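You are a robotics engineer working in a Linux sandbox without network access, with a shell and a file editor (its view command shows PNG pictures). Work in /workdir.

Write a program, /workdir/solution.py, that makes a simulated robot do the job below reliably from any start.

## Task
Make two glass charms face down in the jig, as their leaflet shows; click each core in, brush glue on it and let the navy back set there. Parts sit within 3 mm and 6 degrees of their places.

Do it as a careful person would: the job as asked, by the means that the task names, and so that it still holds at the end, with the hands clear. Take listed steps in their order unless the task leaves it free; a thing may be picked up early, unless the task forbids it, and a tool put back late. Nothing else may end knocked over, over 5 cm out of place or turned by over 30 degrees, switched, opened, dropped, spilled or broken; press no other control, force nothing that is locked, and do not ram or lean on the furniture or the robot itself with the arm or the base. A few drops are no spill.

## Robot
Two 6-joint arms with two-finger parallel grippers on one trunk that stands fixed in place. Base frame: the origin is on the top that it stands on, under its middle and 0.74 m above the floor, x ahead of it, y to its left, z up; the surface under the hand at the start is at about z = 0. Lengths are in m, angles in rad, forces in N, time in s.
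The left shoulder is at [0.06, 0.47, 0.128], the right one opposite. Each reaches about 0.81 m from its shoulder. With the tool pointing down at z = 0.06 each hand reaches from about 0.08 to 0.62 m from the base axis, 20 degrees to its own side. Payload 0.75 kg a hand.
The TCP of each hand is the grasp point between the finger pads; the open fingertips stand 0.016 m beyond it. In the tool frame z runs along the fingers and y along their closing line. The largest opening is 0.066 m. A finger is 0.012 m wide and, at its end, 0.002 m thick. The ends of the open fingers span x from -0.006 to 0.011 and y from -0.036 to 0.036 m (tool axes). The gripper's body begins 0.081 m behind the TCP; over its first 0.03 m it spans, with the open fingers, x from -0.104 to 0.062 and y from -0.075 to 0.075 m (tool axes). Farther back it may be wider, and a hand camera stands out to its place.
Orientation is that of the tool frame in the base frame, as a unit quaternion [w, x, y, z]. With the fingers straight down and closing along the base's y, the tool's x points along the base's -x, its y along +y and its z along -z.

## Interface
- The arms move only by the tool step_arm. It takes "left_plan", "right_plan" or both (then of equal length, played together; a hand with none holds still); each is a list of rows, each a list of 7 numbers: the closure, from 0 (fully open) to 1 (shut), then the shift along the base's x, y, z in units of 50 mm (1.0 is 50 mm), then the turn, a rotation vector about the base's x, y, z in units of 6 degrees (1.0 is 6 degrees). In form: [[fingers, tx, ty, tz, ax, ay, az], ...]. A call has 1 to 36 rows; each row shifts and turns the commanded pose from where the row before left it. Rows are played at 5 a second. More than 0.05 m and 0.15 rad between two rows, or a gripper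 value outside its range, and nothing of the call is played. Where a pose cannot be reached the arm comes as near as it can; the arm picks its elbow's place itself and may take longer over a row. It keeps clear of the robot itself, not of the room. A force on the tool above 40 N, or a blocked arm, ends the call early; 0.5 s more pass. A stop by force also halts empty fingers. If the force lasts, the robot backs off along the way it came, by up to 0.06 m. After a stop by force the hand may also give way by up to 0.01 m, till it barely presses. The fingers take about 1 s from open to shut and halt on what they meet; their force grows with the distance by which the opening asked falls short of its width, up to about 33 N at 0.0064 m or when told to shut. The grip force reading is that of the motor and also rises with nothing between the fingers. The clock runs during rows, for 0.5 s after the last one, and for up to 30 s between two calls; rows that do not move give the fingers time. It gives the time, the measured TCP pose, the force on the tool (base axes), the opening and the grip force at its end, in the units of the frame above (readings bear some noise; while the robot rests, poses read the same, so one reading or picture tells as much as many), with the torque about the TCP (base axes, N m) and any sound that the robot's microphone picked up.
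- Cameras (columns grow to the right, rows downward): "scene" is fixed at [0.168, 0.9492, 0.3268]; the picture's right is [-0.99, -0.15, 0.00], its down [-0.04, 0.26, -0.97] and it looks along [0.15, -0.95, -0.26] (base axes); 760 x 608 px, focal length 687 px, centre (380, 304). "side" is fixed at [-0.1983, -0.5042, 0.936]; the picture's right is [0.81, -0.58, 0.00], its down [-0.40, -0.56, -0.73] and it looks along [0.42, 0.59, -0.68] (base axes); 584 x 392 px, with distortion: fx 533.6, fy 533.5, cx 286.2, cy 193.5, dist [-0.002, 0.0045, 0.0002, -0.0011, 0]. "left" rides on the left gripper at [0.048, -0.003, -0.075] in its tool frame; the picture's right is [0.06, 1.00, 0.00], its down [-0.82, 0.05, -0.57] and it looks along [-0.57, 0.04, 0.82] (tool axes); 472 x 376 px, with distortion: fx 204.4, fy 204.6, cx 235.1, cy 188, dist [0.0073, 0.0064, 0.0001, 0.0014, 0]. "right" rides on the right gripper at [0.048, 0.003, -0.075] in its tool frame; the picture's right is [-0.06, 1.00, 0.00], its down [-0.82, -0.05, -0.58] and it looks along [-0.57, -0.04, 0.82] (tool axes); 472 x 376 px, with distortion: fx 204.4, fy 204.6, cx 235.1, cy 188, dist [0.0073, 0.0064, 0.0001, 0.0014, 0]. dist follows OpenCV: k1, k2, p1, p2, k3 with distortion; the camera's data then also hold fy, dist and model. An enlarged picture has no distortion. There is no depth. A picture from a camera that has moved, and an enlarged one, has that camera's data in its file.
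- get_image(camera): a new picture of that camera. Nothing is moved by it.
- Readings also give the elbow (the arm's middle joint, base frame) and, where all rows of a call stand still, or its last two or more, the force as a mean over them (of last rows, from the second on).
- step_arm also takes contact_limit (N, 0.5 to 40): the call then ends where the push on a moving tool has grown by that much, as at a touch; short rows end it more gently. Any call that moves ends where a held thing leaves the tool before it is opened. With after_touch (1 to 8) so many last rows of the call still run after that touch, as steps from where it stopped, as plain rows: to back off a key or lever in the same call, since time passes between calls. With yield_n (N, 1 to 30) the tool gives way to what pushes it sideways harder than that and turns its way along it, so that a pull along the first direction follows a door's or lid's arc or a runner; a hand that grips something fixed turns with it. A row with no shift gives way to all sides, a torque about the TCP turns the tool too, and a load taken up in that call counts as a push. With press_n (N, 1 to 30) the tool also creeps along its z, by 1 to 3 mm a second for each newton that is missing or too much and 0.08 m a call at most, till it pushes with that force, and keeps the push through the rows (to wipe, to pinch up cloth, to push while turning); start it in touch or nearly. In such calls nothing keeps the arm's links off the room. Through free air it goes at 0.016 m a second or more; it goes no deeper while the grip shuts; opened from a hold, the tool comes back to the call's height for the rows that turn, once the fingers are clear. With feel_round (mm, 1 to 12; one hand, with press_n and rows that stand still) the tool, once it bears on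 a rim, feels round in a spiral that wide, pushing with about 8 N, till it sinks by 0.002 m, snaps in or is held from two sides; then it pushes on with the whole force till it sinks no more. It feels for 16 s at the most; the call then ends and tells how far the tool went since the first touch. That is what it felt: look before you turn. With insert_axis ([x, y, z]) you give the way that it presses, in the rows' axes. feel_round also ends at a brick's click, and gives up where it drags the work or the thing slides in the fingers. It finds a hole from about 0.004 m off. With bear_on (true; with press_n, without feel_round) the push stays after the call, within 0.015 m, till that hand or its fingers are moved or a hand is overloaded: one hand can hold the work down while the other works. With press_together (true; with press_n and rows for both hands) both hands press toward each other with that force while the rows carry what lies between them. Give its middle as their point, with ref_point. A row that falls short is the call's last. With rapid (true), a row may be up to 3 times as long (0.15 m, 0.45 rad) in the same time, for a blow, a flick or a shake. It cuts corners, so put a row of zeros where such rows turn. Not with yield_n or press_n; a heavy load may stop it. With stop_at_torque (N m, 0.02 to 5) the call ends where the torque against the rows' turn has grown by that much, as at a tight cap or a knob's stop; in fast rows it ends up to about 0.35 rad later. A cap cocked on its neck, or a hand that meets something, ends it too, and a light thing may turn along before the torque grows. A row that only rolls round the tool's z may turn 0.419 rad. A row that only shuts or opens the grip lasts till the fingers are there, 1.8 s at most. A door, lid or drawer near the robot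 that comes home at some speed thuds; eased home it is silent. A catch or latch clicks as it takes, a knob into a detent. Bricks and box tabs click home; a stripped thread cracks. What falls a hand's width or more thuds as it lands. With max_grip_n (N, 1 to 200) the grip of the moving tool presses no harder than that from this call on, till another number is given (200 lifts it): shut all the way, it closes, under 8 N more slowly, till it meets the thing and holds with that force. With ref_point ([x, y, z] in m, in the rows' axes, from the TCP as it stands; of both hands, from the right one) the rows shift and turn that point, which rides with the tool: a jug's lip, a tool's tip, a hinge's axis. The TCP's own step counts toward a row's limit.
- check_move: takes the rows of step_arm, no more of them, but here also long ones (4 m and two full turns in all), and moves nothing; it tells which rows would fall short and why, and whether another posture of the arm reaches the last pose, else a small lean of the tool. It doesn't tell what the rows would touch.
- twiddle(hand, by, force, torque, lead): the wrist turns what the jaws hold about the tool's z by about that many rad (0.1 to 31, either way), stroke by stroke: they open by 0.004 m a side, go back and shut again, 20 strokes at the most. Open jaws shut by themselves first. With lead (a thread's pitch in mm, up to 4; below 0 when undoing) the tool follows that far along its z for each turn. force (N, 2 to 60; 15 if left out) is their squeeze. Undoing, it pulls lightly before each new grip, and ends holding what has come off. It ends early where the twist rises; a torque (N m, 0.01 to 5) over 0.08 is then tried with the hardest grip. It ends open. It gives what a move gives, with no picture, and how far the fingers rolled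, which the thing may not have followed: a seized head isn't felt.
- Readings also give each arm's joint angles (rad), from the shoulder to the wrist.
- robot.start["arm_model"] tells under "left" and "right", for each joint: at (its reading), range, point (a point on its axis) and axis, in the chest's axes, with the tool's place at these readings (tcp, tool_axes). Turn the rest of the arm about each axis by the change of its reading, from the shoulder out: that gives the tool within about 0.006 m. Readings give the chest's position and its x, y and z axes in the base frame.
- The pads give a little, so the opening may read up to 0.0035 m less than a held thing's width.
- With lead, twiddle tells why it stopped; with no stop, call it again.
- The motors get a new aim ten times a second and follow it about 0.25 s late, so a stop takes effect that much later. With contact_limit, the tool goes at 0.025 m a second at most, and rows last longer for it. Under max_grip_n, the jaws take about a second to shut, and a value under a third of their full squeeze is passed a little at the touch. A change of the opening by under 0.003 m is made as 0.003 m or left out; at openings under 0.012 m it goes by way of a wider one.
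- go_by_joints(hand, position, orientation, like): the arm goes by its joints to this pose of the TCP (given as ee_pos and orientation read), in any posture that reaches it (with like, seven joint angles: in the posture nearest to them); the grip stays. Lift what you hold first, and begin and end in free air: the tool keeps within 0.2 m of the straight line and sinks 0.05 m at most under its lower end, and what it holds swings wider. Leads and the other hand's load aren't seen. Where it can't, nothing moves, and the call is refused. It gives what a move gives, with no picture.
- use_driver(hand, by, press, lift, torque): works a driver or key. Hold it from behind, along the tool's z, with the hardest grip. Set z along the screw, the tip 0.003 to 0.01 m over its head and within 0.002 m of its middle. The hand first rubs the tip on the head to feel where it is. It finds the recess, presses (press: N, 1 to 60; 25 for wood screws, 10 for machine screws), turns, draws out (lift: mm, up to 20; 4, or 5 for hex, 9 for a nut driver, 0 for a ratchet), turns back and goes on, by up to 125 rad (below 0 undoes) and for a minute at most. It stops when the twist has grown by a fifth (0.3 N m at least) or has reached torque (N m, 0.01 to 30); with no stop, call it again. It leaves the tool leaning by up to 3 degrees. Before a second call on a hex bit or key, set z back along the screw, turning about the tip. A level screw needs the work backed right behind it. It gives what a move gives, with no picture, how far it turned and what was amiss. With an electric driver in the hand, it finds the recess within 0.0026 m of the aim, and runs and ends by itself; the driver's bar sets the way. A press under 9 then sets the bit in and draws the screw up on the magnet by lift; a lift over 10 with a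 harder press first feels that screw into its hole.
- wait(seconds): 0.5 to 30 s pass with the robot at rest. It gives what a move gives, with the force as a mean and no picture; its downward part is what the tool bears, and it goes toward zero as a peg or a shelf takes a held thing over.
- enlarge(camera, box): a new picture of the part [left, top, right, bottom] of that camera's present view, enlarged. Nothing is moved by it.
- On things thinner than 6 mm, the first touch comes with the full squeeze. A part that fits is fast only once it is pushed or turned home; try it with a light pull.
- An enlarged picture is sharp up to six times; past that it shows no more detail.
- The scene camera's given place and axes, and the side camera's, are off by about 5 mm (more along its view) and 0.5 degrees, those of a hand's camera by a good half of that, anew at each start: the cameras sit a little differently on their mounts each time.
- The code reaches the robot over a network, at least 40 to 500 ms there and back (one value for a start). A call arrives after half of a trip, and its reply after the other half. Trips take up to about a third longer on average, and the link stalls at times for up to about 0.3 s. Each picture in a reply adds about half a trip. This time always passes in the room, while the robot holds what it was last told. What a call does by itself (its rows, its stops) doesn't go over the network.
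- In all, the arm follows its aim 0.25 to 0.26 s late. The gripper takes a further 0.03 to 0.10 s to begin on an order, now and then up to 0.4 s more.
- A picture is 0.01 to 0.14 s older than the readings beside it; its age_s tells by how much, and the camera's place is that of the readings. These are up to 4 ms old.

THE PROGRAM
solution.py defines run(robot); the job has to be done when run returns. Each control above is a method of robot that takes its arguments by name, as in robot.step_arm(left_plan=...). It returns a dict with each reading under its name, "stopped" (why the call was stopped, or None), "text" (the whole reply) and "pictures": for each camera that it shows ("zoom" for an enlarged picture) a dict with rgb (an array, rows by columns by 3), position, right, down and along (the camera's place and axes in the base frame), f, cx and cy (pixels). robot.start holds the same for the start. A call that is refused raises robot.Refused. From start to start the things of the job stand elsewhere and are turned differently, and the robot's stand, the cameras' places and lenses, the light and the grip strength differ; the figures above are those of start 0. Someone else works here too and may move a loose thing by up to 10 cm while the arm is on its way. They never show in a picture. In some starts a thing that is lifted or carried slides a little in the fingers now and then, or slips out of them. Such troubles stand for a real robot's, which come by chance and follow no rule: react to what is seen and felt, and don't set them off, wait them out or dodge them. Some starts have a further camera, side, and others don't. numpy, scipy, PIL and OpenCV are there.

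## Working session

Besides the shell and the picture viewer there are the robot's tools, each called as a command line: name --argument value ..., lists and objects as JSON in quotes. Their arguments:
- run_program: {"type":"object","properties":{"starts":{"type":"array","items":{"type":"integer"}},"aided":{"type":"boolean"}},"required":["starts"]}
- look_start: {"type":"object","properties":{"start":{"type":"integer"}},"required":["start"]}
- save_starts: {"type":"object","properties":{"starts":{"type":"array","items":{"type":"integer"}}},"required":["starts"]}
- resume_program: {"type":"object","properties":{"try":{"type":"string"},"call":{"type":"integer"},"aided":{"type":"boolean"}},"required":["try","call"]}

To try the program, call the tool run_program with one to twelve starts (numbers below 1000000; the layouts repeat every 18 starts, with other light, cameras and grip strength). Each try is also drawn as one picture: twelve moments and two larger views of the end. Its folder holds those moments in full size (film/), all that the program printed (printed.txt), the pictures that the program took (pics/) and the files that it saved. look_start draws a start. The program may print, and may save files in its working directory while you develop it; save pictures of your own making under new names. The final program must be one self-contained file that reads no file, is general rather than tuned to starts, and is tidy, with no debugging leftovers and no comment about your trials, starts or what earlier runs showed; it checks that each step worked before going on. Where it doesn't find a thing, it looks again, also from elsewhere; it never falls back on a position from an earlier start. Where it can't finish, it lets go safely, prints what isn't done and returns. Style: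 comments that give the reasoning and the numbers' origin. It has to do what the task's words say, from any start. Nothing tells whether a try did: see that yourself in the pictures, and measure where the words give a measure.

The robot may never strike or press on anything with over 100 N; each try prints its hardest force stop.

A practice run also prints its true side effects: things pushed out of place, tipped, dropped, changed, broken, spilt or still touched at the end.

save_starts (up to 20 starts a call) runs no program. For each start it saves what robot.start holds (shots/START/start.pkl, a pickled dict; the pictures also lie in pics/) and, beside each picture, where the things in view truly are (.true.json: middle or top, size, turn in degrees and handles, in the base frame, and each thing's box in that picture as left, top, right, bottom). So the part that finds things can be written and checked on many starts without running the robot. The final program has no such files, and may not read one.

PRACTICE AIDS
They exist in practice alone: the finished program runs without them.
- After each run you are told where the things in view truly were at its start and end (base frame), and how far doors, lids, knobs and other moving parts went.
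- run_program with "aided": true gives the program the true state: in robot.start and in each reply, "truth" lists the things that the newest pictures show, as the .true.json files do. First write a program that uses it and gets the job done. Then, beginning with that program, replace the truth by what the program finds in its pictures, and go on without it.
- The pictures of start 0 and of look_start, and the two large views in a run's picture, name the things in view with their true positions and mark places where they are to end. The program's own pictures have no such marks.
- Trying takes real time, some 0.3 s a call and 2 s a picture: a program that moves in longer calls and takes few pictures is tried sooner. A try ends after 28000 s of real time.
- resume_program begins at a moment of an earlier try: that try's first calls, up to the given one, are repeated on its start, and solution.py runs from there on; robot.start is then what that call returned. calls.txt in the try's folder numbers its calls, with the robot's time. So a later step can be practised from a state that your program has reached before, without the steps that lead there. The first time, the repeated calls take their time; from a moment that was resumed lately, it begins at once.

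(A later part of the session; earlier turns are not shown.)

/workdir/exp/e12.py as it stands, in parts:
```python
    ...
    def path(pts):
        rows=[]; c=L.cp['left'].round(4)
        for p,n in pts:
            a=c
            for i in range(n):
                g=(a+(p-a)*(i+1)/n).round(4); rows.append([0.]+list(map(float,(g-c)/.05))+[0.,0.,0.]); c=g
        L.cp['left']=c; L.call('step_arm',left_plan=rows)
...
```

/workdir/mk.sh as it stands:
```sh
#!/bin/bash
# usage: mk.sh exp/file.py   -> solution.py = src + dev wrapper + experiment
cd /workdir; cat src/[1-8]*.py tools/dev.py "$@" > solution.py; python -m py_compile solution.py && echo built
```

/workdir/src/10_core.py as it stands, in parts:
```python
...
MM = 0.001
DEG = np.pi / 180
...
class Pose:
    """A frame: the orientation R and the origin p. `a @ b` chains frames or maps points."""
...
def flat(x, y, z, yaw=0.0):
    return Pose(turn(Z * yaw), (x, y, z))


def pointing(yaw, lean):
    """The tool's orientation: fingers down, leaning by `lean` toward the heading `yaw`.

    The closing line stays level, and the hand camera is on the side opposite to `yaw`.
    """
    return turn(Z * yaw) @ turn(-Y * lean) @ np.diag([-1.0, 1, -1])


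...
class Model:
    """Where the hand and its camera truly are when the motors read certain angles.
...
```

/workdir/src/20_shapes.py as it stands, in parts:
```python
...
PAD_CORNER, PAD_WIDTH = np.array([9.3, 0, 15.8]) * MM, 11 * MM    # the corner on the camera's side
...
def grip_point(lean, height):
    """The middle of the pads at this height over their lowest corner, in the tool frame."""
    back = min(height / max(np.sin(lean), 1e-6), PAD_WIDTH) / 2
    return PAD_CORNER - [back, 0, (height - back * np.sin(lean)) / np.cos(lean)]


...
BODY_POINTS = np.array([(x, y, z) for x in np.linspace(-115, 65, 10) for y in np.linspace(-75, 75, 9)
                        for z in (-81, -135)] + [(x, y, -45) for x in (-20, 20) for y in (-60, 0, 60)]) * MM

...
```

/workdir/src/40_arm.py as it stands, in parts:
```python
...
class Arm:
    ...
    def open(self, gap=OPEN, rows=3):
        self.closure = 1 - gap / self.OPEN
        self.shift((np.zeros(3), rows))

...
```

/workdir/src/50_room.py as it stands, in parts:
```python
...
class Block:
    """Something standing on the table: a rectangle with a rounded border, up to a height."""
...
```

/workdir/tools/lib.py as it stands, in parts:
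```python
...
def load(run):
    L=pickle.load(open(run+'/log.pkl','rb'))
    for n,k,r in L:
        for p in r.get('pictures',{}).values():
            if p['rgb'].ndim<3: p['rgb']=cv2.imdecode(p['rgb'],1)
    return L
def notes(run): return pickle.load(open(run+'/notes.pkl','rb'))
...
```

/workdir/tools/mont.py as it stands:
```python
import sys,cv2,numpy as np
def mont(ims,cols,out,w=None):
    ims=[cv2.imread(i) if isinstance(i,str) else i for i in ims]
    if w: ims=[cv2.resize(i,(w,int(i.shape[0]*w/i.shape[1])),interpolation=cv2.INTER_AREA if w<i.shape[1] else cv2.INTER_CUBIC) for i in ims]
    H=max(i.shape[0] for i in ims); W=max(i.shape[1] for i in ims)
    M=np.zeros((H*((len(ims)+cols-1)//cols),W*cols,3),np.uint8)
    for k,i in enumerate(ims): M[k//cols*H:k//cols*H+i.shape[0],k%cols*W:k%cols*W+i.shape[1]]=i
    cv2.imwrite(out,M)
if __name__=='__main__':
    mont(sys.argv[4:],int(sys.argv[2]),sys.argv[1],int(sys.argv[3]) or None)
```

```bash
cd /workdir && cat src/60_job.py src/70_steps.py tools/dev.py exp/p2.py
```

```text
# ---------------------------------------------------------------- the job

SIDES = (1, -1)     # the left and the right nest, each with its board
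HOVER = 35 * MM


def note(*_):
    pass


class Grasp:
    """How a thing is held: the tool's pose in the thing's frame, and the opening to come with."""

    def __init__(self, yaw, lean, grip, height, gap):
        R = pointing(yaw, lean)
        self.point, self.gap = grip_point(lean, height), gap
        self.tool = Pose(R, grip * Z - R @ self.point)


class Bench:
    """The left arm, what it knows of the things on the table, and its ways between them."""

    def __init__(self, robot):
        self.robot, self.arm = robot, Arm(robot)
        self.jig, self.leaflet, self.boards, self.bezels = None, None, {}, []
        self.stacks = {side: [] for side in SIDES}      # what lies on each nest
        self.load = np.zeros((0, 3))                    # points of the held thing, in the tool frame

    def lying(self, side):
        return [kind for kind in DISCS if kind not in self.stacks[side]]

    def nest(self, side, jig=None):
        return (jig or self.jig) @ flat(0, side * NEST_Y, NEST_TOP)

    def obstacles(self, but=None):
        """All that stands on the table, but for what lies at this place."""
        fixed, loose = [Block(Pose(), (2000, 2000), 0, 0), Block(Pose(), (0, 0), 60, 1000)], []
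        if self.leaflet:
            fixed.append(Slope(self.leaflet))
        if self.jig:
            fixed += [Block(self.jig, (40, 80), 0, 12), Block(self.jig, (12, 104), 0, 7)]
            for side in SIDES:
                fixed.append(Block(self.nest(side), (0, 0), 30, 0))
                fixed += [Block(self.nest(side).shifted(self.jig.R @ pin), (0, 0), 2, 6) for pin in PINS]
        for side, board in self.boards.items():
            extra = board @ flat(74 * MM, side * 38 * MM, 0)
            fixed += [Block(board, (107.5, 70), 0, 8), Block(extra, (0, 0), 25, 25 if side > 0 else 46)]
            if side < 0:
                loose.append((extra.p, Block(extra, (0, 0), 13, 124)))
            for kind in DISCS:
                stand = board @ flat(*kind.place(side)[:2], 0)
                loose.append((stand.p, Block(stand, (0, 0), 19 if kind in self.lying(side) else 16, 21)))
        loose += [(bezel.p, Block(bezel, (0, 0), 21.5, 8)) for bezel in self.bezels]
        return fixed + [block for p, block in loose if but is None or np.hypot(*(p - but)[:2]) > 15 * MM]

    def raised(self, pose, height):
        """The angles for a pose lifted to a height, leaning outward as far as the reach needs."""
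        axis = unit(np.cross(pose.p - self.arm.chain.points[0], Z))
        for lean in np.arange(0, 41, 4) * DEG:
            q = self.arm.angles(Pose(turn(axis * lean) @ pose.R, (*pose.p[:2], max(height, pose.p[2]))))
            if q is not None:
                return q
        raise Trouble("a place is out of reach")

    def go(self, goal):
        """Up, across and down to a pose in free air, over the lowest way that is clear."""
        arm, obstacles = self.arm, self.obstacles()
        points = np.vstack([finger_points(arm.gap), BODY_POINTS, self.load])
        start = arm.hand
        for height in (0.06, 0.09, 0.13, 0.17, 0.21, 0.26):
            up = [self.raised(start, z) for z in np.arange(height, start.p[2], -0.04)[::-1]]
            down = [self.raised(goal, z) for z in [*np.arange(height, goal.p[2], -0.04), 0]]
            across = np.linspace(([arm.q] + up)[-1], down[0], 25)
            room = [clearance(obstacles, arm.model.hand(q) @ points) for q in across]
            # The arm trails and sags by up to 15 mm on its way.
            if min(room) > min(25 * MM, room[0] - 3 * MM, room[-1] - 3 * MM) and min(room) > 15 * MM:
                return arm.follow([arm.q] + up + down)
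        raise Trouble("there is no clear way")

    def hover(self, goal):
        """Comes to rest at a pose; a second short move takes out the first one's 2 degrees of lag."""
        arm, above = self.arm, goal.shifted(10 * MM * Z)
        if np.linalg.norm(arm.hand.p - goal.p) > 0.04 or np.linalg.norm(turn_between(arm.hand.R, goal.R)) > 0.3:
            self.go(above)
        arm.follow([arm.q, self.raised(above, 0)])
        arm.come_down(goal.p - arm.hand.p)

    def possible(self, goal, gap, obstacles, margin):
        """Whether the hand can come down to this pose, with the fingers clear by a margin."""
        return (clearance(obstacles, goal @ finger_points(gap)) > margin
                and clearance(obstacles, goal @ BODY_POINTS) > 12 * MM
                and all(self.within_reach(goal.shifted(z * Z)) for z in (HOVER + 15 * MM, 0)))

    def within_reach(self, goal):
        q = self.arm.angles(goal)
        # A nearly straight elbow or wrist can't set the hand finely.
        return q is not None and q[2] > 0.5 and q[4] > 0.3

    def prepare(self):
        """Parks the right arm, learns the left arm's errors and finds the things."""
        right = read_pose(self.robot.start, "right").p
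        if right[1] > -0.3:
            way = np.array([0.33, -0.40, 0.26]) - right
            rows = int(np.linalg.norm(way) / 0.03) + 1
            self.robot.step_arm(right_plan=[[0, *(way / rows / (50 * MM)).tolist(), 0, 0, 0]] * rows)
        self.arm.open(rows=1)
        views = self.survey()
        calibration = Calibration(self.arm.model)
        self.learn_at_jig(calibration, views)
        # The boards lie far apart, so they show how the arm's foot is tilted.
        self.find_boards(views)
        things = {side: calibration.add_thing(board) for side, board in self.boards.items()}
        for view in views:
            for thing, outline in [(0, jig_outline)] + [(thing, board_outline) for thing in things.values()]:
                if np.linalg.norm(view.camera.p - calibration.pose(thing).p) < 0.45:
                    calibration.add_view(thing, view, outline, calibration.pose(thing), spread(2, 2, 0.7, 1))
        calibration.adjust(2, 2)
        # Edges are found to a few tenths of a pixel; a larger misfit means a wrong model.
        if calibration.adjust(0.3) > 0.3:
            raise Trouble("the pictures of the jig and the boards don't agree")
        self.jig = calibration.pose(0)
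        self.boards = {side: calibration.pose(thing) for side, thing in things.items()}
        note("cal", calibration.x, self.jig.R, self.jig.p)
        self.find_leaflet(views)
        self.find_bezels(views)

    def survey(self):
        views = []
        for x, y, z, lean in SURVEY:
            self.go(Pose(pointing(0, lean * DEG), (x, y, z)))
            views.append(self.arm.look())
        return views

    def learn_at_jig(self, calibration, views):
        arm = self.arm
        found = [Map([view], NEST_TOP, TOP_LOW, TOP_HIGH, 4 * MM).match(
            jig_drawing, 0.1, np.arange(-90, 90, 6) * DEG) for view in views]
        self.jig, score = max(found, key=lambda f: f[1])
        if score < 0.55:
            raise Trouble("the jig isn't in sight")
        calibration.add_thing(self.jig)
        for yaw, lean, distance in JIG_LOOKS:
            middle = self.jig @ (NEST_TOP * Z)
            camera = pointing(self.jig.yaw + yaw * DEG, lean * DEG) @ arm.model.mount.R
            goal = Pose(camera, middle - distance * camera[:, 2]) @ arm.model.mount.inverse()
            if arm.angles(goal) is None:
                continue
            self.go(goal)
            view = arm.look(middle, 0.2)
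            guess, _ = Map([view], NEST_TOP, middle - 0.13, middle + 0.13, 1.5 * MM).match(
                jig_drawing, 0.1, self.jig.yaw + np.arange(-12, 13, 3) * DEG)
            if calibration.add_view(0, view, jig_outline, guess, spread(5, 5, 2, 2)):
                calibration.adjust(3, 2)
                self.jig = calibration.pose(0)
        if len(calibration.edges) < len(JIG_LOOKS) / 2:
            raise Trouble("the jig isn't seen well enough")
        calibration.add_fingers(arm.look(arm.hand @ (5 * MM * Z), 0.075))

    def find_boards(self, views):
        plan = Map(views, 8 * MM, TOP_LOW, TOP_HIGH, 3 * MM)
        for side in SIDES:
            drawing = board_drawing(side, self.lying(side))
            board, score = plan.match(drawing, 0.136, np.arange(-180, 180, 6) * DEG)
            if score < 0.45:
                raise Trouble("a board isn't in sight")
            nearest = sorted(views, key=lambda view: np.linalg.norm(view.camera.p - board.p))[:3]
            self.boards[side] = Fit(nearest, board_outline, board, spread(3, 0, 0, 2.5)).pose

    def find_leaflet(self, views):
        self.leaflet, score = Map(views, 0, TOP_LOW, TOP_HIGH, 3 * MM).match(
            leaflet_drawing, 0.201, np.arange(-30, 31, 2) * DEG)
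        if score < 0.5:
            raise Trouble("the leaflet isn't in sight")

    def find_bezels(self, views):
        plan = Map(views, 5 * MM, TOP_LOW, TOP_HIGH, 1.5 * MM)
        rounds = [self.nest(side).p for side in SIDES] + [
            board @ place for side, board in self.boards.items()
            for place in [kind.place(side) for kind in DISCS] + [np.array([74, side * 38, 0]) * MM]]
        where = (self.leaflet.inverse() @ plan.points)[..., 0] < -15 * MM
        self.bezels = []
        for place in rounds:
            where &= np.linalg.norm((plan.points - place)[..., :2], axis=-1) > 22 * MM
        for _ in range(2 - sum(map(bool, self.stacks.values()))):
            bezel, score = plan.match(bezel_drawing, 0.029, [0], where)
            where &= np.linalg.norm(plan.points - bezel.p, axis=-1) > 30 * MM
            print('bezel', bezel.p * 1e3, score)
            self.bezels.append(bezel)


class Job(Bench):
    """The leaflet's steps."""

    def choose(self, grasps, thing, place, width):
        """The first of these grasps that works both where the thing lies and at its place."""
        here, there = self.obstacles(but=thing.p), self.obstacles()
        for grasp in grasps:
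            if (self.possible(thing @ grasp.tool, grasp.gap, here, 1.5 * MM)
                    and self.possible(place @ grasp.tool, width + 6 * MM, there, 0.7 * MM)):
                return grasp
        return None

    def pick(self, thing, grasp, force, width):
        """Takes a thing from the hover over it; returns its pose in the tool frame."""
        arm = self.arm
        arm.open(grasp.gap, 1)
        miss = arm.settle(grasp.point, thing @ grasp.tool @ grasp.point, np.array([1, 1, 0.6]) * MM)
        arm.shut(force)
        print('   pick miss', miss * 1e3, 'gap', arm.gap)
        if not -3 * MM < arm.gap - width < 1 * MM:
            raise Dropped("the fingers didn't close on it")
        held = arm.hand.inverse() @ thing
        held.p[1] = 0       # the fingers centre it
        before = arm.hand
        arm.rise(HOVER)
        print('   rose', (arm.hand.p - before.p) * 1e3, arm.slack * 1e3)
        return held

    def aim(self, side, held, outline):
        """Hovers beside a nest, where one picture shows the jig and the held thing."""
        arm, nest = self.arm, self.nest(side)
        tool = nest @ held.inverse()
        ahead = unit(tool.R[:, 0] * [-1, -1, 0])
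        self.hover(tool.shifted(40 * MM * Z + 30 * MM * ahead))
        view = arm.look(nest @ (20 * MM * Z) + 12 * MM * ahead, 0.095)
        jig = Fit([view], lambda eye: jig_outline(eye, not self.stacks[side]), self.jig, spread(0.8, 0.6, 0))
        # Between the pads it can slide and rock, but not move or tilt across them.
        thing = Fit([view], outline, arm.hand @ held, np.array([1.5 * MM, 0.15 * MM, 1 * MM, 0.3 * DEG, 2.5 * DEG, 1e-6]), arm.hand.R)
        nest = self.nest(side, jig.pose)
        fits = [jig, thing]
        if self.stacks[side]:
            bezel = Fit([view], bezel_outside, nest, spread(0.6, 0, 0))
            fits.append(bezel)
            print('   bezel on nest', (nest.inverse() @ bezel.pose.p) * 1e3, round(bezel.support, 2))
            nest = bezel.pose
        new = arm.hand.inverse() @ thing.pose
        print('   jig', (jig.pose.p - self.jig.p) * 1e3, round(jig.support, 2), 'held moved', (new.p - held.p) * 1e3,
              turn_between(held.R, new.R) / DEG, round(thing.support, 2))
        note('fits', *fits)
        return nest, new

    def set_bezel(self, side):
        arm = self.arm
        guess = min(self.bezels, key=lambda bezel: -side * bezel.p[1])
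        away = guess.p - arm.chain.points[0]
        looks = [Grasp(np.arctan2(away[1], away[0]) + yaw * DEG, lean * DEG, 20 * MM, 0, arm.OPEN)
                 for lean in range(0, 41, 5) for yaw in (0, -30, 30, -60, 60)]
        look = next(g for g in looks if self.possible((guess @ g.tool).shifted(10 * MM * Z), g.gap, self.obstacles(), 5 * MM))
        self.hover((guess @ look.tool).shifted(HOVER * Z))
        view = arm.look(guess.p, 0.11)
        fit = Fit([view], bezel_outline, guess, spread(5, 0.7, 0.5))
        bezel, clear = find_tab([view], fit.pose)
        note('fits', fit)
        print('bezel', bezel.p * 1e3, round(bezel.slant / DEG), 'tab', round(bezel.yaw / DEG), round(clear, 2), round(fit.support, 2))
        options = [(lean / 10 + abs(yaw) / 25 + (depth < 4) + (gap < 55) + flip / 1000,
                    Grasp((yaw + flip) * DEG, lean * DEG, BEZEL_HEIGHT - (depth - 2) * MM, 2 * MM, gap * MM))
                   for lean in range(0, 36, 5) for yaw in range(-50, 51, 10) for flip in (0, 180)
                   for depth in (5, 3.5) for gap in (56, 50)]
        grasp = self.choose([g for _, g in sorted(options, key=lambda o: o[0])], bezel,
                            self.nest(side).shifted(2 * MM * Z), 2 * BEZEL_RADIUS)
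        if grasp is None:
            raise Trouble("no grasp")
        self.hover((bezel @ grasp.tool).shifted(HOVER * Z))
        second = arm.look(bezel.p, 0.1)
        fit = Fit([second], bezel_outline, bezel, spread(1.5, 0.7, 0.5))
        note('fits', fit)
        print('   again', (fit.pose.p - bezel.p) * 1e3, round(fit.pose.slant / DEG), round(fit.support, 2))
        bezel, clear = find_tab([view, second], fit.pose)
        held = self.pick(bezel, grasp, 12, 2 * BEZEL_RADIUS)
        self.bezels.remove(guess)
        nest, held = self.aim(side, held, bezel_outline)
        miss = arm.settle(held.p, nest.p + 6.5 * MM * Z, np.array([0.55, 0.55, 1]) * MM)
        arm.shift((-4 * MM * Z, 8))
        print('   miss', miss * 1e3, 'down', (arm.hand @ held.p - nest.p) * 1e3, arm.force)
        arm.open(50 * MM, 1)
        arm.rise(HOVER)
        self.stacks[side].append('bezel')
        self.check(side, None)

    def check(self, side, kind):
        arm, nest = self.arm, self.nest(side)
        arm.open(rows=2)
        view = arm.look(nest.p + 5 * MM * Z, 0.085)
        jig = Fit([view], lambda eye: jig_outline(eye, False), self.jig, spread(0.8, 0.6, 0))
        nest = self.nest(side, jig.pose)
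        bezel = Fit([view], bezel_outside, nest, spread(0.6, 0, 0))
        tab, clear = find_tab([view], bezel.pose)
        note('fits', jig, bezel)
        print('   after: bezel', (nest.inverse() @ bezel.pose.p) * 1e3, round(bezel.support, 2), 'tab', round(wrap(tab.yaw - nest.yaw) / DEG), round(clear, 2))
        note('truth', nest.p)

    def set_disc(self, side, kind):
        arm, board = self.arm, self.boards[side]
        guess = board @ Pose(p=kind.place(side))
        place = self.nest(side).shifted((BEZEL_HEIGHT + 3 * MM + kind.rim / 2) * Z)
        away = place.p - arm.chain.points[0]
        radial = (np.arctan2(away[1], away[0]) - place.yaw) / DEG
        options = [(lean / 5 + abs(yaw - radial) / 40 + 3 * (abs(abs(yaw) - 90) < 25),
                    Grasp(yaw * DEG, lean * DEG, -kind.rim / 2, 2 * MM, 52 * MM))
                   for lean in range(0, 41, 5) for yaw in range(-180, 180, 15)]
        grasp = self.choose([g for _, g in sorted(options, key=lambda o: o[0])], guess, place, 2 * DISC_RADIUS)
        if grasp is None:
            raise Trouble("no grasp")
        self.hover((guess @ grasp.tool).shifted(HOVER * Z))
        fit = Fit([arm.look(guess.p, 0.08)], kind.outline, guess, spread(4, 0.7, 0.5))
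        note('fits', fit)
        print(kind.name, side, (fit.pose.p - guess.p) * 1e3, round(fit.support, 2), 'yaw', round(np.arctan2(-grasp.tool.R[0, 1], grasp.tool.R[1, 1]) / DEG), 'lean', round(180 - grasp.tool.slant / DEG))
        held = self.pick(fit.pose, grasp, 4, 2 * DISC_RADIUS)
        bezel, held = self.aim(side, held, kind.outline)
        over = (arm.hand.R @ (held.p - PAD_CORNER))[2]
        miss = arm.settle(held.p, bezel.p + (BEZEL_HEIGHT + 1 * MM + over) * Z, np.array([0.45, 0.45, 0.8]) * MM)
        print('   miss', miss * 1e3, 'over', over * 1e3, arm.force)
        arm.open(46 * MM, 1)
        arm.rise(HOVER)
        self.stacks[side].append(kind)
        self.check(side, kind)


import pickle, time, traceback
np.set_printoptions(linewidth=200,suppress=True,precision=2)
class Rec:
    def __init__(s,robot): s._r=robot; s.start=robot.start; s.Refused=robot.Refused; s.log=[('start',{},robot.start)]; s.notes=[]
    def __getattr__(s,name):
        def f(**k):
            r=getattr(s._r,name)(**k); s.log.append((name,k,r)); return r
        return f
    def save(s):
        out=[]
        for n,k,r in s.log:
            r=dict(r); r['pictures']={c:{**p,'rgb':cv2.imencode('.png',np.asarray(p['rgb']))[1]} for c,p in r.get('pictures',{}).items() if n!='start' or c=='left'}; out.append((n,k,r))
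        pickle.dump(out,open('log.pkl','wb')); pickle.dump(s.notes,open('notes.pkl','wb'))
def run(robot):
    rec=Rec(robot); REC[:]=[rec]
    try: experiment(rec)
    except Exception: traceback.print_exc(file=__import__('sys').stdout)
    finally: rec.save()
REC=[]
def note(tag,*a):
    rec=REC[0]; i=len(rec.log)-1
    if tag=='cal': rec.notes.append((tag,)+a); print('cal',a[0]*1e3)
    elif tag=='fits':
        rec.notes.append((i,tag,[(m.view.pixels(f.pose.inverse()@c,m.points),f.on_edge[:len(m.points)]) for f in a if hasattr(f,'on_edge') for m,c in zip(f.matches[-1:],f.cameras[-1:])]))
    elif tag=='truth':
        T=[t for t in rec.log[-1][2].get('truth',[]) if np.hypot(*(np.array(t['centre'])-a[0])[:2])<.025]
        if T: print('   TRUE',' '.join('%s(%d,%d y%d t%d z%d)'%(t['name'][:3],round(t['centre'][0]*1e3),round(t['centre'][1]*1e3),t['yaw'],t['tilt'],round(t['foot_top_z'][1]*1e3)) for t in T))
    else: rec.notes.append((i,tag)+a)
def experiment(robot):
    J=Job(robot); J.prepare(); arm=J.arm
    for side in SIDES: J.set_bezel(side)
    for kind in DISCS[:3]:
        for side in SIDES: J.set_disc(side,kind)
    arm.shut(30)
    for side in SIDES:
        nest=J.nest(side); g=Grasp(-.8,0,BEZEL_HEIGHT+1*MM,0,0); J.hover((nest@g.tool).shifted(.02*Z))
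        arm.settle(g.point,nest@((BEZEL_HEIGHT+3*MM)*Z),np.ones(3)*1.5*MM)
        for n in (5,10,18,26):
            arm.shift((np.zeros(3),5),press_n=n); r=arm.reply
            print('press',n,(arm.hand@g.point-nest.p)*1e3,arm.force,r['time'],r['stopped'],r['text'].split('chest axes')[1].split('\n')[1:])
        arm.shift((.05*Z,4)); J.check(side,None); arm.shut(30)
```

```bash
cd /workdir && cat tools/lib.py tools/see.py tools/calls.py tools/truth.py exp/p3.py; python - <<'E'
import sys; sys.path.insert(0,'tools')
from lib import *
N=notes('runs/019_start16')
for n in N:
    print(n[:2], [t[:60] if t!='every row is in reach' else 'ok' for t in n[2]])
E
```

```text
import glob,pickle,sys,os
sys.path.insert(0,'/workdir/tools')
from mont import mont
for _f in sorted(glob.glob('/workdir/src/[1-8]*.py')): exec(compile(open(_f).read(),_f,'exec'))
np.set_printoptions(linewidth=200,suppress=True,precision=2)
def load(run):
    L=pickle.load(open(run+'/log.pkl','rb'))
    for n,k,r in L:
        for p in r.get('pictures',{}).values():
            if p['rgb'].ndim<3: p['rgb']=cv2.imdecode(p['rgb'],1)
    return L
def notes(run): return pickle.load(open(run+'/notes.pkl','rb'))
class Replay:
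    def __init__(s,log): s.log=log; s.start=log[0][2]; s.i=0; s.Refused=Exception
    def __getattr__(s,name):
        def f(**k):
            s.i+=1; n,_,r=s.log[s.i]; assert n==name,(s.i,n,name); return r
        return f
def rgb_of(m,wb=True):
    t=m.tones.copy()
    if wb: t[...,1:]-=np.median(t[m.seen][:,1:],0)
    L,a,b=np.moveaxis(t,-1,0); g=L-(a-b)/3; return np.ascontiguousarray((np.exp(np.stack([g-b,g,g+a],-1))*150-8).clip(0,255).astype(np.uint8)*m.seen[...,None])
def views_of(log,model):
    out=[]; last=log[0][2]
    for i,(n,k,r) in enumerate(log[1:],1):
        if 'left_ee_pos' in r: last=r
        if k.get('camera')=='left':
            v=View(list(r['pictures'].values())[0],model,np.array(last['left_joint angles'])[model.chain.used],last['left_finger_gap']); v.i=i; v.kind=n; v.raw=list(r['pictures'].values())[0]['rgb']; out.append(v)
    return out
def paint(v,items,k=1):
    im=cv2.resize(v.rgb.astype(np.uint8)[:,:,::-1],None,fx=k,fy=k,interpolation=cv2.INTER_CUBIC)
    for uv,col in items:
        for u in (np.reshape(uv,(-1,2))+.5)*k-.5:
            if np.abs(u).max()<5000: cv2.circle(im,tuple((u*16).round().astype(int).tolist()),14,col,-1,cv2.LINE_AA,4)
    return im
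from lib import *
# usage: see.py run [cols] [slice or call numbers]  : noted pictures with overlays
run=sys.argv[1]; cols=int(sys.argv[2]) if len(sys.argv)>2 else 5
log=load('runs/'+run); N={n[0]:n for n in notes('runs/'+run)}; ims=[]
I=[i for i,(n,k,r) in enumerate(log) if i and r.get('pictures') and i in N]
if len(sys.argv)>3: I=eval('I['+sys.argv[3]+']') if ':' in sys.argv[3] else [int(i) for i in sys.argv[3].split(',')]
w=min(944,1760//cols)
for i in I:
    im=list(log[i][2]['pictures'].values())[0]['rgb'][:,:,::-1]; k=w/im.shape[1]; im=cv2.resize(im,None,fx=k,fy=k,interpolation=cv2.INTER_AREA if k<1 else cv2.INTER_CUBIC); n=N.get(i,(i,''))
    if n[1]=='fits':
        for uv,ok in n[2]:
            for u,o in list(zip((uv+.5)*k-.5,ok))[::1 if k>1 else 2]: cv2.circle(im,tuple((u*16).round().astype(int).tolist()),14,(255,0,255) if o else (255,255,0),-1,cv2.LINE_AA,4)
    cv2.putText(im,f'{i} {n[1] if n[1]!="fits" else ""}',(5,22),0,.7,(0,0,255),2); ims.append(im)
mont(ims,cols,'view/a.png')
from lib import *
log=load('runs/'+sys.argv[1]); a,b=map(int,sys.argv[2:4])
for i in range(a,min(b+1,len(log))):
    n,k,r=log[i]
    if 'left_ee_pos' in r:
        P=np.array(k.get('left_plan',[[0]*7])); print(i,n,'rows',len(P),'cl %.2f'%P[-1,0],'d',P[:,1:4].sum(0)*50,{a:b for a,b in k.items() if 'plan' not in a},'t',r['time'],np.array(r['left_ee_pos'])*1e3,'F',r['left_contact_force'],r['left_finger_gap'],r['left_gripper_force'],r['stopped'] or '',r.get('sound',''))
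        if len(sys.argv)>4: print('    ',r['text'][:int(sys.argv[4])].replace('\n',' | '))
    else: print(i,n)
import json,glob
def things(s):
    T={}
    for f in glob.glob(f'/workdir/shots/{s%18}/pics/*.true.json'):
        for t in json.load(open(f))['things']: T[(t['name'],tuple(t['centre']))]=t
    return list(T.values())
if __name__=='__main__':
    for s in range(18):
        T=things(s); f=lambda n:' '.join('(%d,%d,%d%s)'%(t['centre'][0]*1e3,t['centre'][1]*1e3,t['yaw'],' z%d'%(t['centre'][2]*1e3) if n=='brass bezel' and t['centre'][2]>.0045 else '') for t in sorted(T,key=lambda t:-t['centre'][1]) if t['name']==n)
        print(s,'bez',f('brass bezel'),'| cab',f('glass cabochon'),'| back',f('navy card back'))
    print(sorted({t['name'] for s in range(18) for t in things(s)}))
def experiment(robot):
    J=Job(robot); arm=J.arm; J.go(Pose(pointing(-.2,0),(.28,.42,.15))); start=read_pose(arm.reply,'left'); shown=0
    for lean in(0,-10,-20,10):
      for yaw in(0,30,60,90,180):
        out=[]
        for r in(.13,.14,.15,.16,.17,.18,.2,.22):
            h=-.2; g=Pose(pointing(h-yaw*DEG,lean*DEG),(.06+r*np.cos(h),.47+r*np.sin(h),.03))
            rows=[[0,0,0,0,*(turn_between(start.R,g.R)/(6*DEG)).tolist()],[0,*((g.p-start.p)*[1,1,0]/.05).tolist(),0,0,0],[0,0,0,(g.p-start.p)[2]/.05,0,0,0]]
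            t=robot.check_move(left_plan=rows)
            if shown<2 and r in(.13,.22): print({k:v for k,v in t.items() if k!='pictures'}); shown+=1
            out.append(t['text'])
        robot.notes.append((lean,yaw,out))
(0, 0) ['left hand would fall short: row 3 (row 3: the arm would meet', 'ok', 'ok', 'ok', 'ok', 'ok', 'ok', 'ok']
(0, 30) ['left hand would fall short: row 3 (row 3: the arm would meet', 'left hand would fall short: row 3 (row 3: the arm would meet', 'left hand would fall short: row 3 (row 3: the arm would meet', 'left hand would fall short: row 3 (row 3: the arm would meet', 'ok', 'ok', 'ok', 'ok']
(0, 60) ['left hand would fall short: row 3 (row 3: the arm would meet', 'left hand would fall short: row 3 (row 3: the arm would meet', 'left hand would fall short: row 3 (row 3: the arm would meet', 'left hand would fall short: row 3 (row 3: the arm would meet', 'left hand would fall short: row 3 (row 3: the arm would meet', 'ok', 'ok', 'ok']
(0, 90) ['left hand would fall short: row 3 (row 3: the arm would meet', 'left hand would fall short: row 3 (row 3: the arm would meet', 'left hand would fall short: row 3 (row 3: the arm would meet', 'left hand would fall short: row 3 (row 3: the arm would meet', 'left hand would fall short: row 3 (row 3: the arm would meet', 'ok', 'ok', 'ok']
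(0, 180) ['left hand would fall short: row 1, 2, 3 (row 1: joint 6 at i', 'left hand would fall short: row 1, 2, 3 (row 1: joint 6 at i', 'left hand would fall short: row 1, 2, 3 (row 1: joint 6 at i', 'left hand would fall short: row 1, 2, 3 (row 1: joint 6 at i', 'left hand would fall short: row 1, 2, 3 (row 1: joint 6 at i', 'left hand would fall short: row 1, 2, 3 (row 1: joint 6 at i', 'left hand would fall short: row 1, 2, 3 (row 1: joint 6 at i', 'left hand would fall short: row 1, 2, 3 (row 1: joint 6 at i']
(-10, 0) ['ok', 'ok', 'ok', 'ok', 'ok', 'ok', 'ok', 'ok']
(-10, 30) ['left hand would fall short: row 3 (row 3: the arm would meet', 'left hand would fall short: row 3 (row 3: the arm would meet', 'left hand would fall short: row 3 (row 3: the arm would meet', 'ok', 'ok', 'ok', 'ok', 'ok']
(-10, 60) ['left hand would fall short: row 3 (row 3: the arm would meet', 'left hand would fall short: row 3 (row 3: the arm would meet', 'left hand would fall short: row 3 (row 3: the arm would meet', 'left hand would fall short: row 3 (row 3: the arm would meet', 'left hand would fall short: row 3 (row 3: the arm would meet', 'ok', 'ok', 'ok']
(-10, 90) ['left hand would fall short: row 3 (row 3: the arm would meet', 'left hand would fall short: row 3 (row 3: the arm would meet', 'left hand would fall short: row 3 (row 3: the arm would meet', 'left hand would fall short: row 3 (row 3: the arm would meet', 'left hand would fall short: row 3 (row 3: the arm would meet', 'ok', 'ok', 'ok']
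(-10, 180) ['left hand would fall short: row 1, 2, 3 (row 1: joint 6 at i', 'left hand would fall short: row 1, 2, 3 (row 1: joint 6 at i', 'left hand would fall short: row 1, 2, 3 (row 1: joint 6 at i', 'left hand would fall short: row 1, 2, 3 (row 1: joint 6 at i', 'left hand would fall short: row 1, 2, 3 (row 1: joint 6 at i', 'left hand would fall short: row 1, 2, 3 (row 1: joint 6 at i', 'left hand would fall short: row 1, 2, 3 (row 1: joint 6 at i', 'left hand would fall short: row 1, 2, 3 (row 1: joint 6 at i']
(-20, 0) ['ok', 'ok', 'ok', 'ok', 'ok', 'ok', 'ok', 'ok']
(-20, 30) ['left hand would fall short: row 3 (row 3: the arm would meet', 'left hand would fall short: row 3 (row 3: the arm would meet', 'ok', 'ok', 'ok', 'ok', 'ok', 'ok']
(-20, 60) ['left hand would fall short: row 3 (row 3: the arm would meet', 'left hand would fall short: row 3 (row 3: the arm would meet', 'left hand would fall short: row 3 (row 3: the arm would meet', 'left hand would fall short: row 3 (row 3: the arm would meet', 'ok', 'ok', 'ok', 'ok']
(-20, 90) ['left hand would fall short: row 3 (row 3: the arm would meet', 'left hand would fall short: row 3 (row 3: the arm would meet', 'left hand would fall short: row 3 (row 3: the arm would meet', 'left hand would fall short: row 3 (row 3: the arm would meet', 'left hand would fall short: row 3 (row 3: the arm would meet', 'ok', 'ok', 'ok']
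(-20, 180) ['left hand would fall short: row 1, 2, 3 (row 1: joint 6 at i', 'left hand would fall short: row 1, 2, 3 (row 1: joint 6 at i', 'left hand would fall short: row 1, 2, 3 (row 1: joint 6 at i', 'left hand would fall short: row 1, 2, 3 (row 1: joint 6 at i', 'left hand would fall short: row 1, 2, 3 (row 1: joint 6 at i', 'left hand would fall short: row 1, 2, 3 (row 1: joint 6 at i', 'left hand would fall short: row 1, 2, 3 (row 1: joint 6 at i', 'left hand would fall short: row 1, 3 (row 1: joint 6 at its ']
(10, 0) ['left hand would fall short: row 3 (row 3: the arm would meet', 'left hand would fall short: row 3 (row 3: the arm would meet', 'ok', 'ok', 'ok', 'ok', 'ok', 'ok']
(10, 30) ['left hand would fall short: row 3 (row 3: the arm would meet', 'left hand would fall short: row 3 (row 3: the arm would meet', 'left hand would fall short: row 3 (row 3: the arm would meet', 'left hand would fall short: row 3 (row 3: the arm would meet', 'left hand would fall short: row 3 (row 3: the arm would meet', 'ok', 'ok', 'ok']
(10, 60) ['left hand would fall short: row 3 (row 3: the arm would meet', 'left hand would fall short: row 3 (row 3: the arm would meet', 'left hand would fall short: row 3 (row 3: the arm would meet', 'left hand would fall short: row 3 (row 3: the arm would meet', 'left hand would fall short: row 3 (row 3: the arm would meet', 'left hand would fall short: row 3 (row 3: the arm would meet', 'ok', 'ok']
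(10, 90) ['left hand would fall short: row 3 (row 3: the arm would meet', 'left hand would fall short: row 3 (row 3: the arm would meet', 'left hand would fall short: row 3 (row 3: the arm would meet', 'left hand would fall short: row 3 (row 3: the arm would meet', 'left hand would fall short: row 3 (row 3: the arm would meet', 'ok', 'ok', 'ok']
(10, 180) ['left hand would fall short: row 1, 2, 3 (row 1: joint 6 at i', 'left hand would fall short: row 1, 2, 3 (row 1: joint 6 at i', 'left hand would fall short: row 1, 2, 3 (row 1: joint 6 at i', 'left hand would fall short: row 1, 2, 3 (row 1: joint 6 at i', 'left hand would fall short: row 1, 2, 3 (row 1: joint 6 at i', 'left hand would fall short: row 1, 2, 3 (row 1: joint 6 at i', 'left hand would fall short: row 1, 2, 3 (row 1: joint 6 at i', 'left hand would fall short: row 1, 2, 3 (row 1: joint 6 at i']
```

```bash
cd /workdir && python - <<'E'
import sys; sys.path.insert(0,'tools')
from lib import *
N=notes('runs/019_start16')
print(N[0][2][0]); print(N[2][2][3])
log=load('runs/019_start16'); m=Model(log[0][2]); print(m.chain.points*1e3, m.chain.low, m.chain.high)
# clearance of my body model from the base axis, for each probe
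for lean,yaw,T in N:
    if yaw==180: continue
    out=[]
    for r,t in zip((.13,.14,.15,.16,.17,.18,.2,.22),T):
        h=-.2; g=Pose(pointing(h-yaw*DEG,lean*DEG),(.06+r*np.cos(h),.47+r*np.sin(h),.03))
        P=g@BODY_POINTS; d=np.hypot(P[:,0]-.06,P[:,1]-.47).min()
        out.append('%d%s'%(d*1e3,'+' if t.startswith('every') else 'x'))
    print(lean,yaw,out)
E
python tools/truth.py
```

```text
left hand would fall short: row 3 (row 3: the arm would meet the robot's body; short by 0.017 m and 0.0 rad; no clear posture reaches the last pose from here; it does with the tool turned by [-0.14, 0.227, 0.0] rad about the base axes)
left hand would fall short: row 3 (row 3: the arm would meet the robot's body; short by 0.043 m and 0.0 rad; no clear posture reaches the last pose from here; it does with the tool turned by [-0.157, 0.489, 0.0] rad about the base axes)
[[ 59.9 470.1  80. ]
 [ 59.9 470.1 128. ]
 [ -6.7 490.5 425.9]
 [180.6 433.1 466.5]
 [274.2 404.3 486.8]
 [273.6 404.6 382.1]] [-3.05 -1.82  0.03 -3.05 -1.83 -3.05] [3.05 1.22 3.11 3.05 2.2  3.05]
0 0 ['65x', '75+', '84+', '94+', '105+', '115+', '135+', '155+']
0 30 ['48x', '56x', '64x', '73x', '82+', '92+', '111+', '130+']
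0 60 ['37x', '46x', '55x', '65x', '74x', '84+', '104+', '123+']
0 90 ['55x', '65x', '75x', '85x', '95x', '105+', '125+', '145+']
-10 0 ['80+', '90+', '100+', '110+', '120+', '130+', '150+', '170+']
-10 30 ['63x', '71x', '79x', '88+', '97+', '106+', '125+', '144+']
-10 60 ['40x', '50x', '60x', '70x', '80x', '90+', '110+', '130+']
-10 90 ['55x', '65x', '75x', '85x', '95x', '105+', '125+', '145+']
-20 0 ['96+', '106+', '116+', '126+', '136+', '146+', '166+', '186+']
-20 30 ['79x', '88x', '96+', '105+', '114+', '123+', '142+', '160+']
-20 60 ['49x', '58x', '68x', '78x', '88+', '98+', '118+', '138+']
-20 90 ['55x', '65x', '75x', '85x', '95x', '105+', '125+', '145+']
10 0 ['42x', '52x', '62+', '72+', '82+', '92+', '112+', '132+']
10 30 ['26x', '34x', '42x', '51x', '60x', '70+', '89+', '108+']
10 60 ['37x', '46x', '54x', '63x', '72x', '80x', '99+', '117+']
10 90 ['55x', '65x', '75x', '85x', '95x', '105+', '125+', '145+']
0 bez (447,153,99) (192,97,159) | cab (224,382,-82) (330,-83,-93) | back (384,333,-82) (485,-20,-93)
1 bez (409,140,-16) (167,-104,-29) | cab (272,449,-118) (283,-77,-89) | back (374,316,-118) (433,-4,-89)
2 bez (177,315,99 z6) (200,1,162) | cab (215,418,-83) (304,-28,-93) | back (375,368,-83) (459,35,-93)
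3 bez (108,164,-178) (411,147,-1) | cab (207,392,-69) (235,-88,-74) | back (374,381,-69) (362,21,-74)
4 bez (219,258,138 z6) (441,119,-45) | cab (237,388,-72) (311,-63,-89) | back (403,367,-72) (462,10,-89)
5 bez (169,304,74 z8) (387,141,-44) | cab (226,405,-103) (229,-65,-96) | back (358,302,-103) (387,-11,-96)
6 bez (405,185,-65) (379,-65,-175 z8) | cab (187,374,-88) (180,-86,-80) | back (341,309,-88) (318,9,-80)
7 bez (403,253,-39) (284,-33,48 z12) | cab (202,436,-87) (194,-42,-109) | back (357,373,-87) (361,-26,-109)
8 bez (463,216,-27) (267,132,-153) | cab (276,457,-111) (228,-57,-95) | back (393,337,-111) (386,0,-95)
9 bez (200,191,62) (415,97,91) | cab (170,351,-77) (235,-80,-83) | back (334,316,-77) (378,8,-83)
10 bez (144,102,92) (408,92,-137) | cab (212,450,-88) (250,-80,-90) | back (366,385,-88) (402,-10,-90)
11 bez (248,277,-47) (385,131,32) | cab (247,465,-100) (241,-89,-90) | back (383,369,-100) (393,-20,-90)
12 bez (375,475,80) (152,-32,145) | cab (253,374,-84) (253,-93,-91) | back (412,321,-84) (406,-24,-91)
13 bez (389,154,173) (141,134,-50) | cab (241,447,-100) (125,-70,-90) | back (379,352,-100) (278,-2,-90)
14 bez (375,203,178) (200,145,-145) | cab (161,360,-78) (208,-86,-86) | back (324,324,-78) (355,-6,-86)
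15 bez (148,194,-136) (417,176,149) | cab (220,432,-110) (228,-63,-100) | back (338,314,-110) (390,-20,-100)
16 bez (233,377,33 z12) (392,30,-95 z9) | cab (208,458,-102) (250,-94,-87) | back (343,359,-102) (399,-17,-87)
17 bez (118,194,43) (403,135,-157) | cab (208,437,-81) (268,-91,-88) | back (369,393,-81) (417,-16,-88)
['album back cover', 'album front cover', 'album leaflet', 'album page', 'brass bezel', 'brush glue', 'charm leaflet', 'glass cabochon', 'inked core', 'left layer board', 'navy card back', 'nut board', 'page board', 'picture disc', 'right layer board', 'sample charm', 'spine strap']
```

```bash
cd /workdir && python - <<'E'
import re
p='src/20_shapes.py'; s=open(p).read()
s=s.replace('''    back = min(height / max(np.sin(lean), 1e-6), PAD_WIDTH) / 2
    return PAD_CORNER - [back, 0, (height - back * np.sin(lean)) / np.cos(lean)]
''','''    back = min(height / max(np.sin(abs(lean)), 1e-6), PAD_WIDTH) / 2
    up = (height - back * np.sin(abs(lean))) / np.cos(lean)
    return PAD_CORNER - [back if lean >= 0 else PAD_WIDTH - back, 0, up]
''')
s=s.replace('''                        for z in (-81, -135)] + [(x, y, -45) for x in (-20, 20) for y in (-60, 0, 60)]) * MM''',
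'''                        for z in (-81, -135)] + [(x, y, z) for x in (-20, 28) for y, z in (
                            (-105, -115), (-60, -45), (0, -45), (60, -45), (105, -115))]) * MM''')
open(p,'w').write(s)
p='src/60_job.py'; s=open(p).read()
s=s.replace('''        fixed, loose = [Block(Pose(), (2000, 2000), 0, 0), Block(Pose(), (0, 0), 60, 1000)], []
''','''        # The table, the trunk and the arm's own foot.
        fixed, loose = [Block(Pose(), (2000, 2000), 0, 0), Block(Pose(), (0, 0), 60, 1000),
                        Block(flat(*self.arm.chain.points[0][:2], 0), (0, 0), 70, 170)], []
''')
open(p,'w').write(s)
p='src/70_steps.py'; s=open(p).read()
s=s.replace('''(lean / 5 + abs(yaw - radial)''','''(abs(lean) / 5 + abs(yaw - radial)''').replace('''for lean in range(0, 41, 5) for yaw in range(-180, 180, 15)]''','''for lean in range(-20, 41, 5) for yaw in range(-180, 180, 15)]''')
open(p,'w').write(s)
E
./mk.sh exp/p2.py
```

```text
built
```

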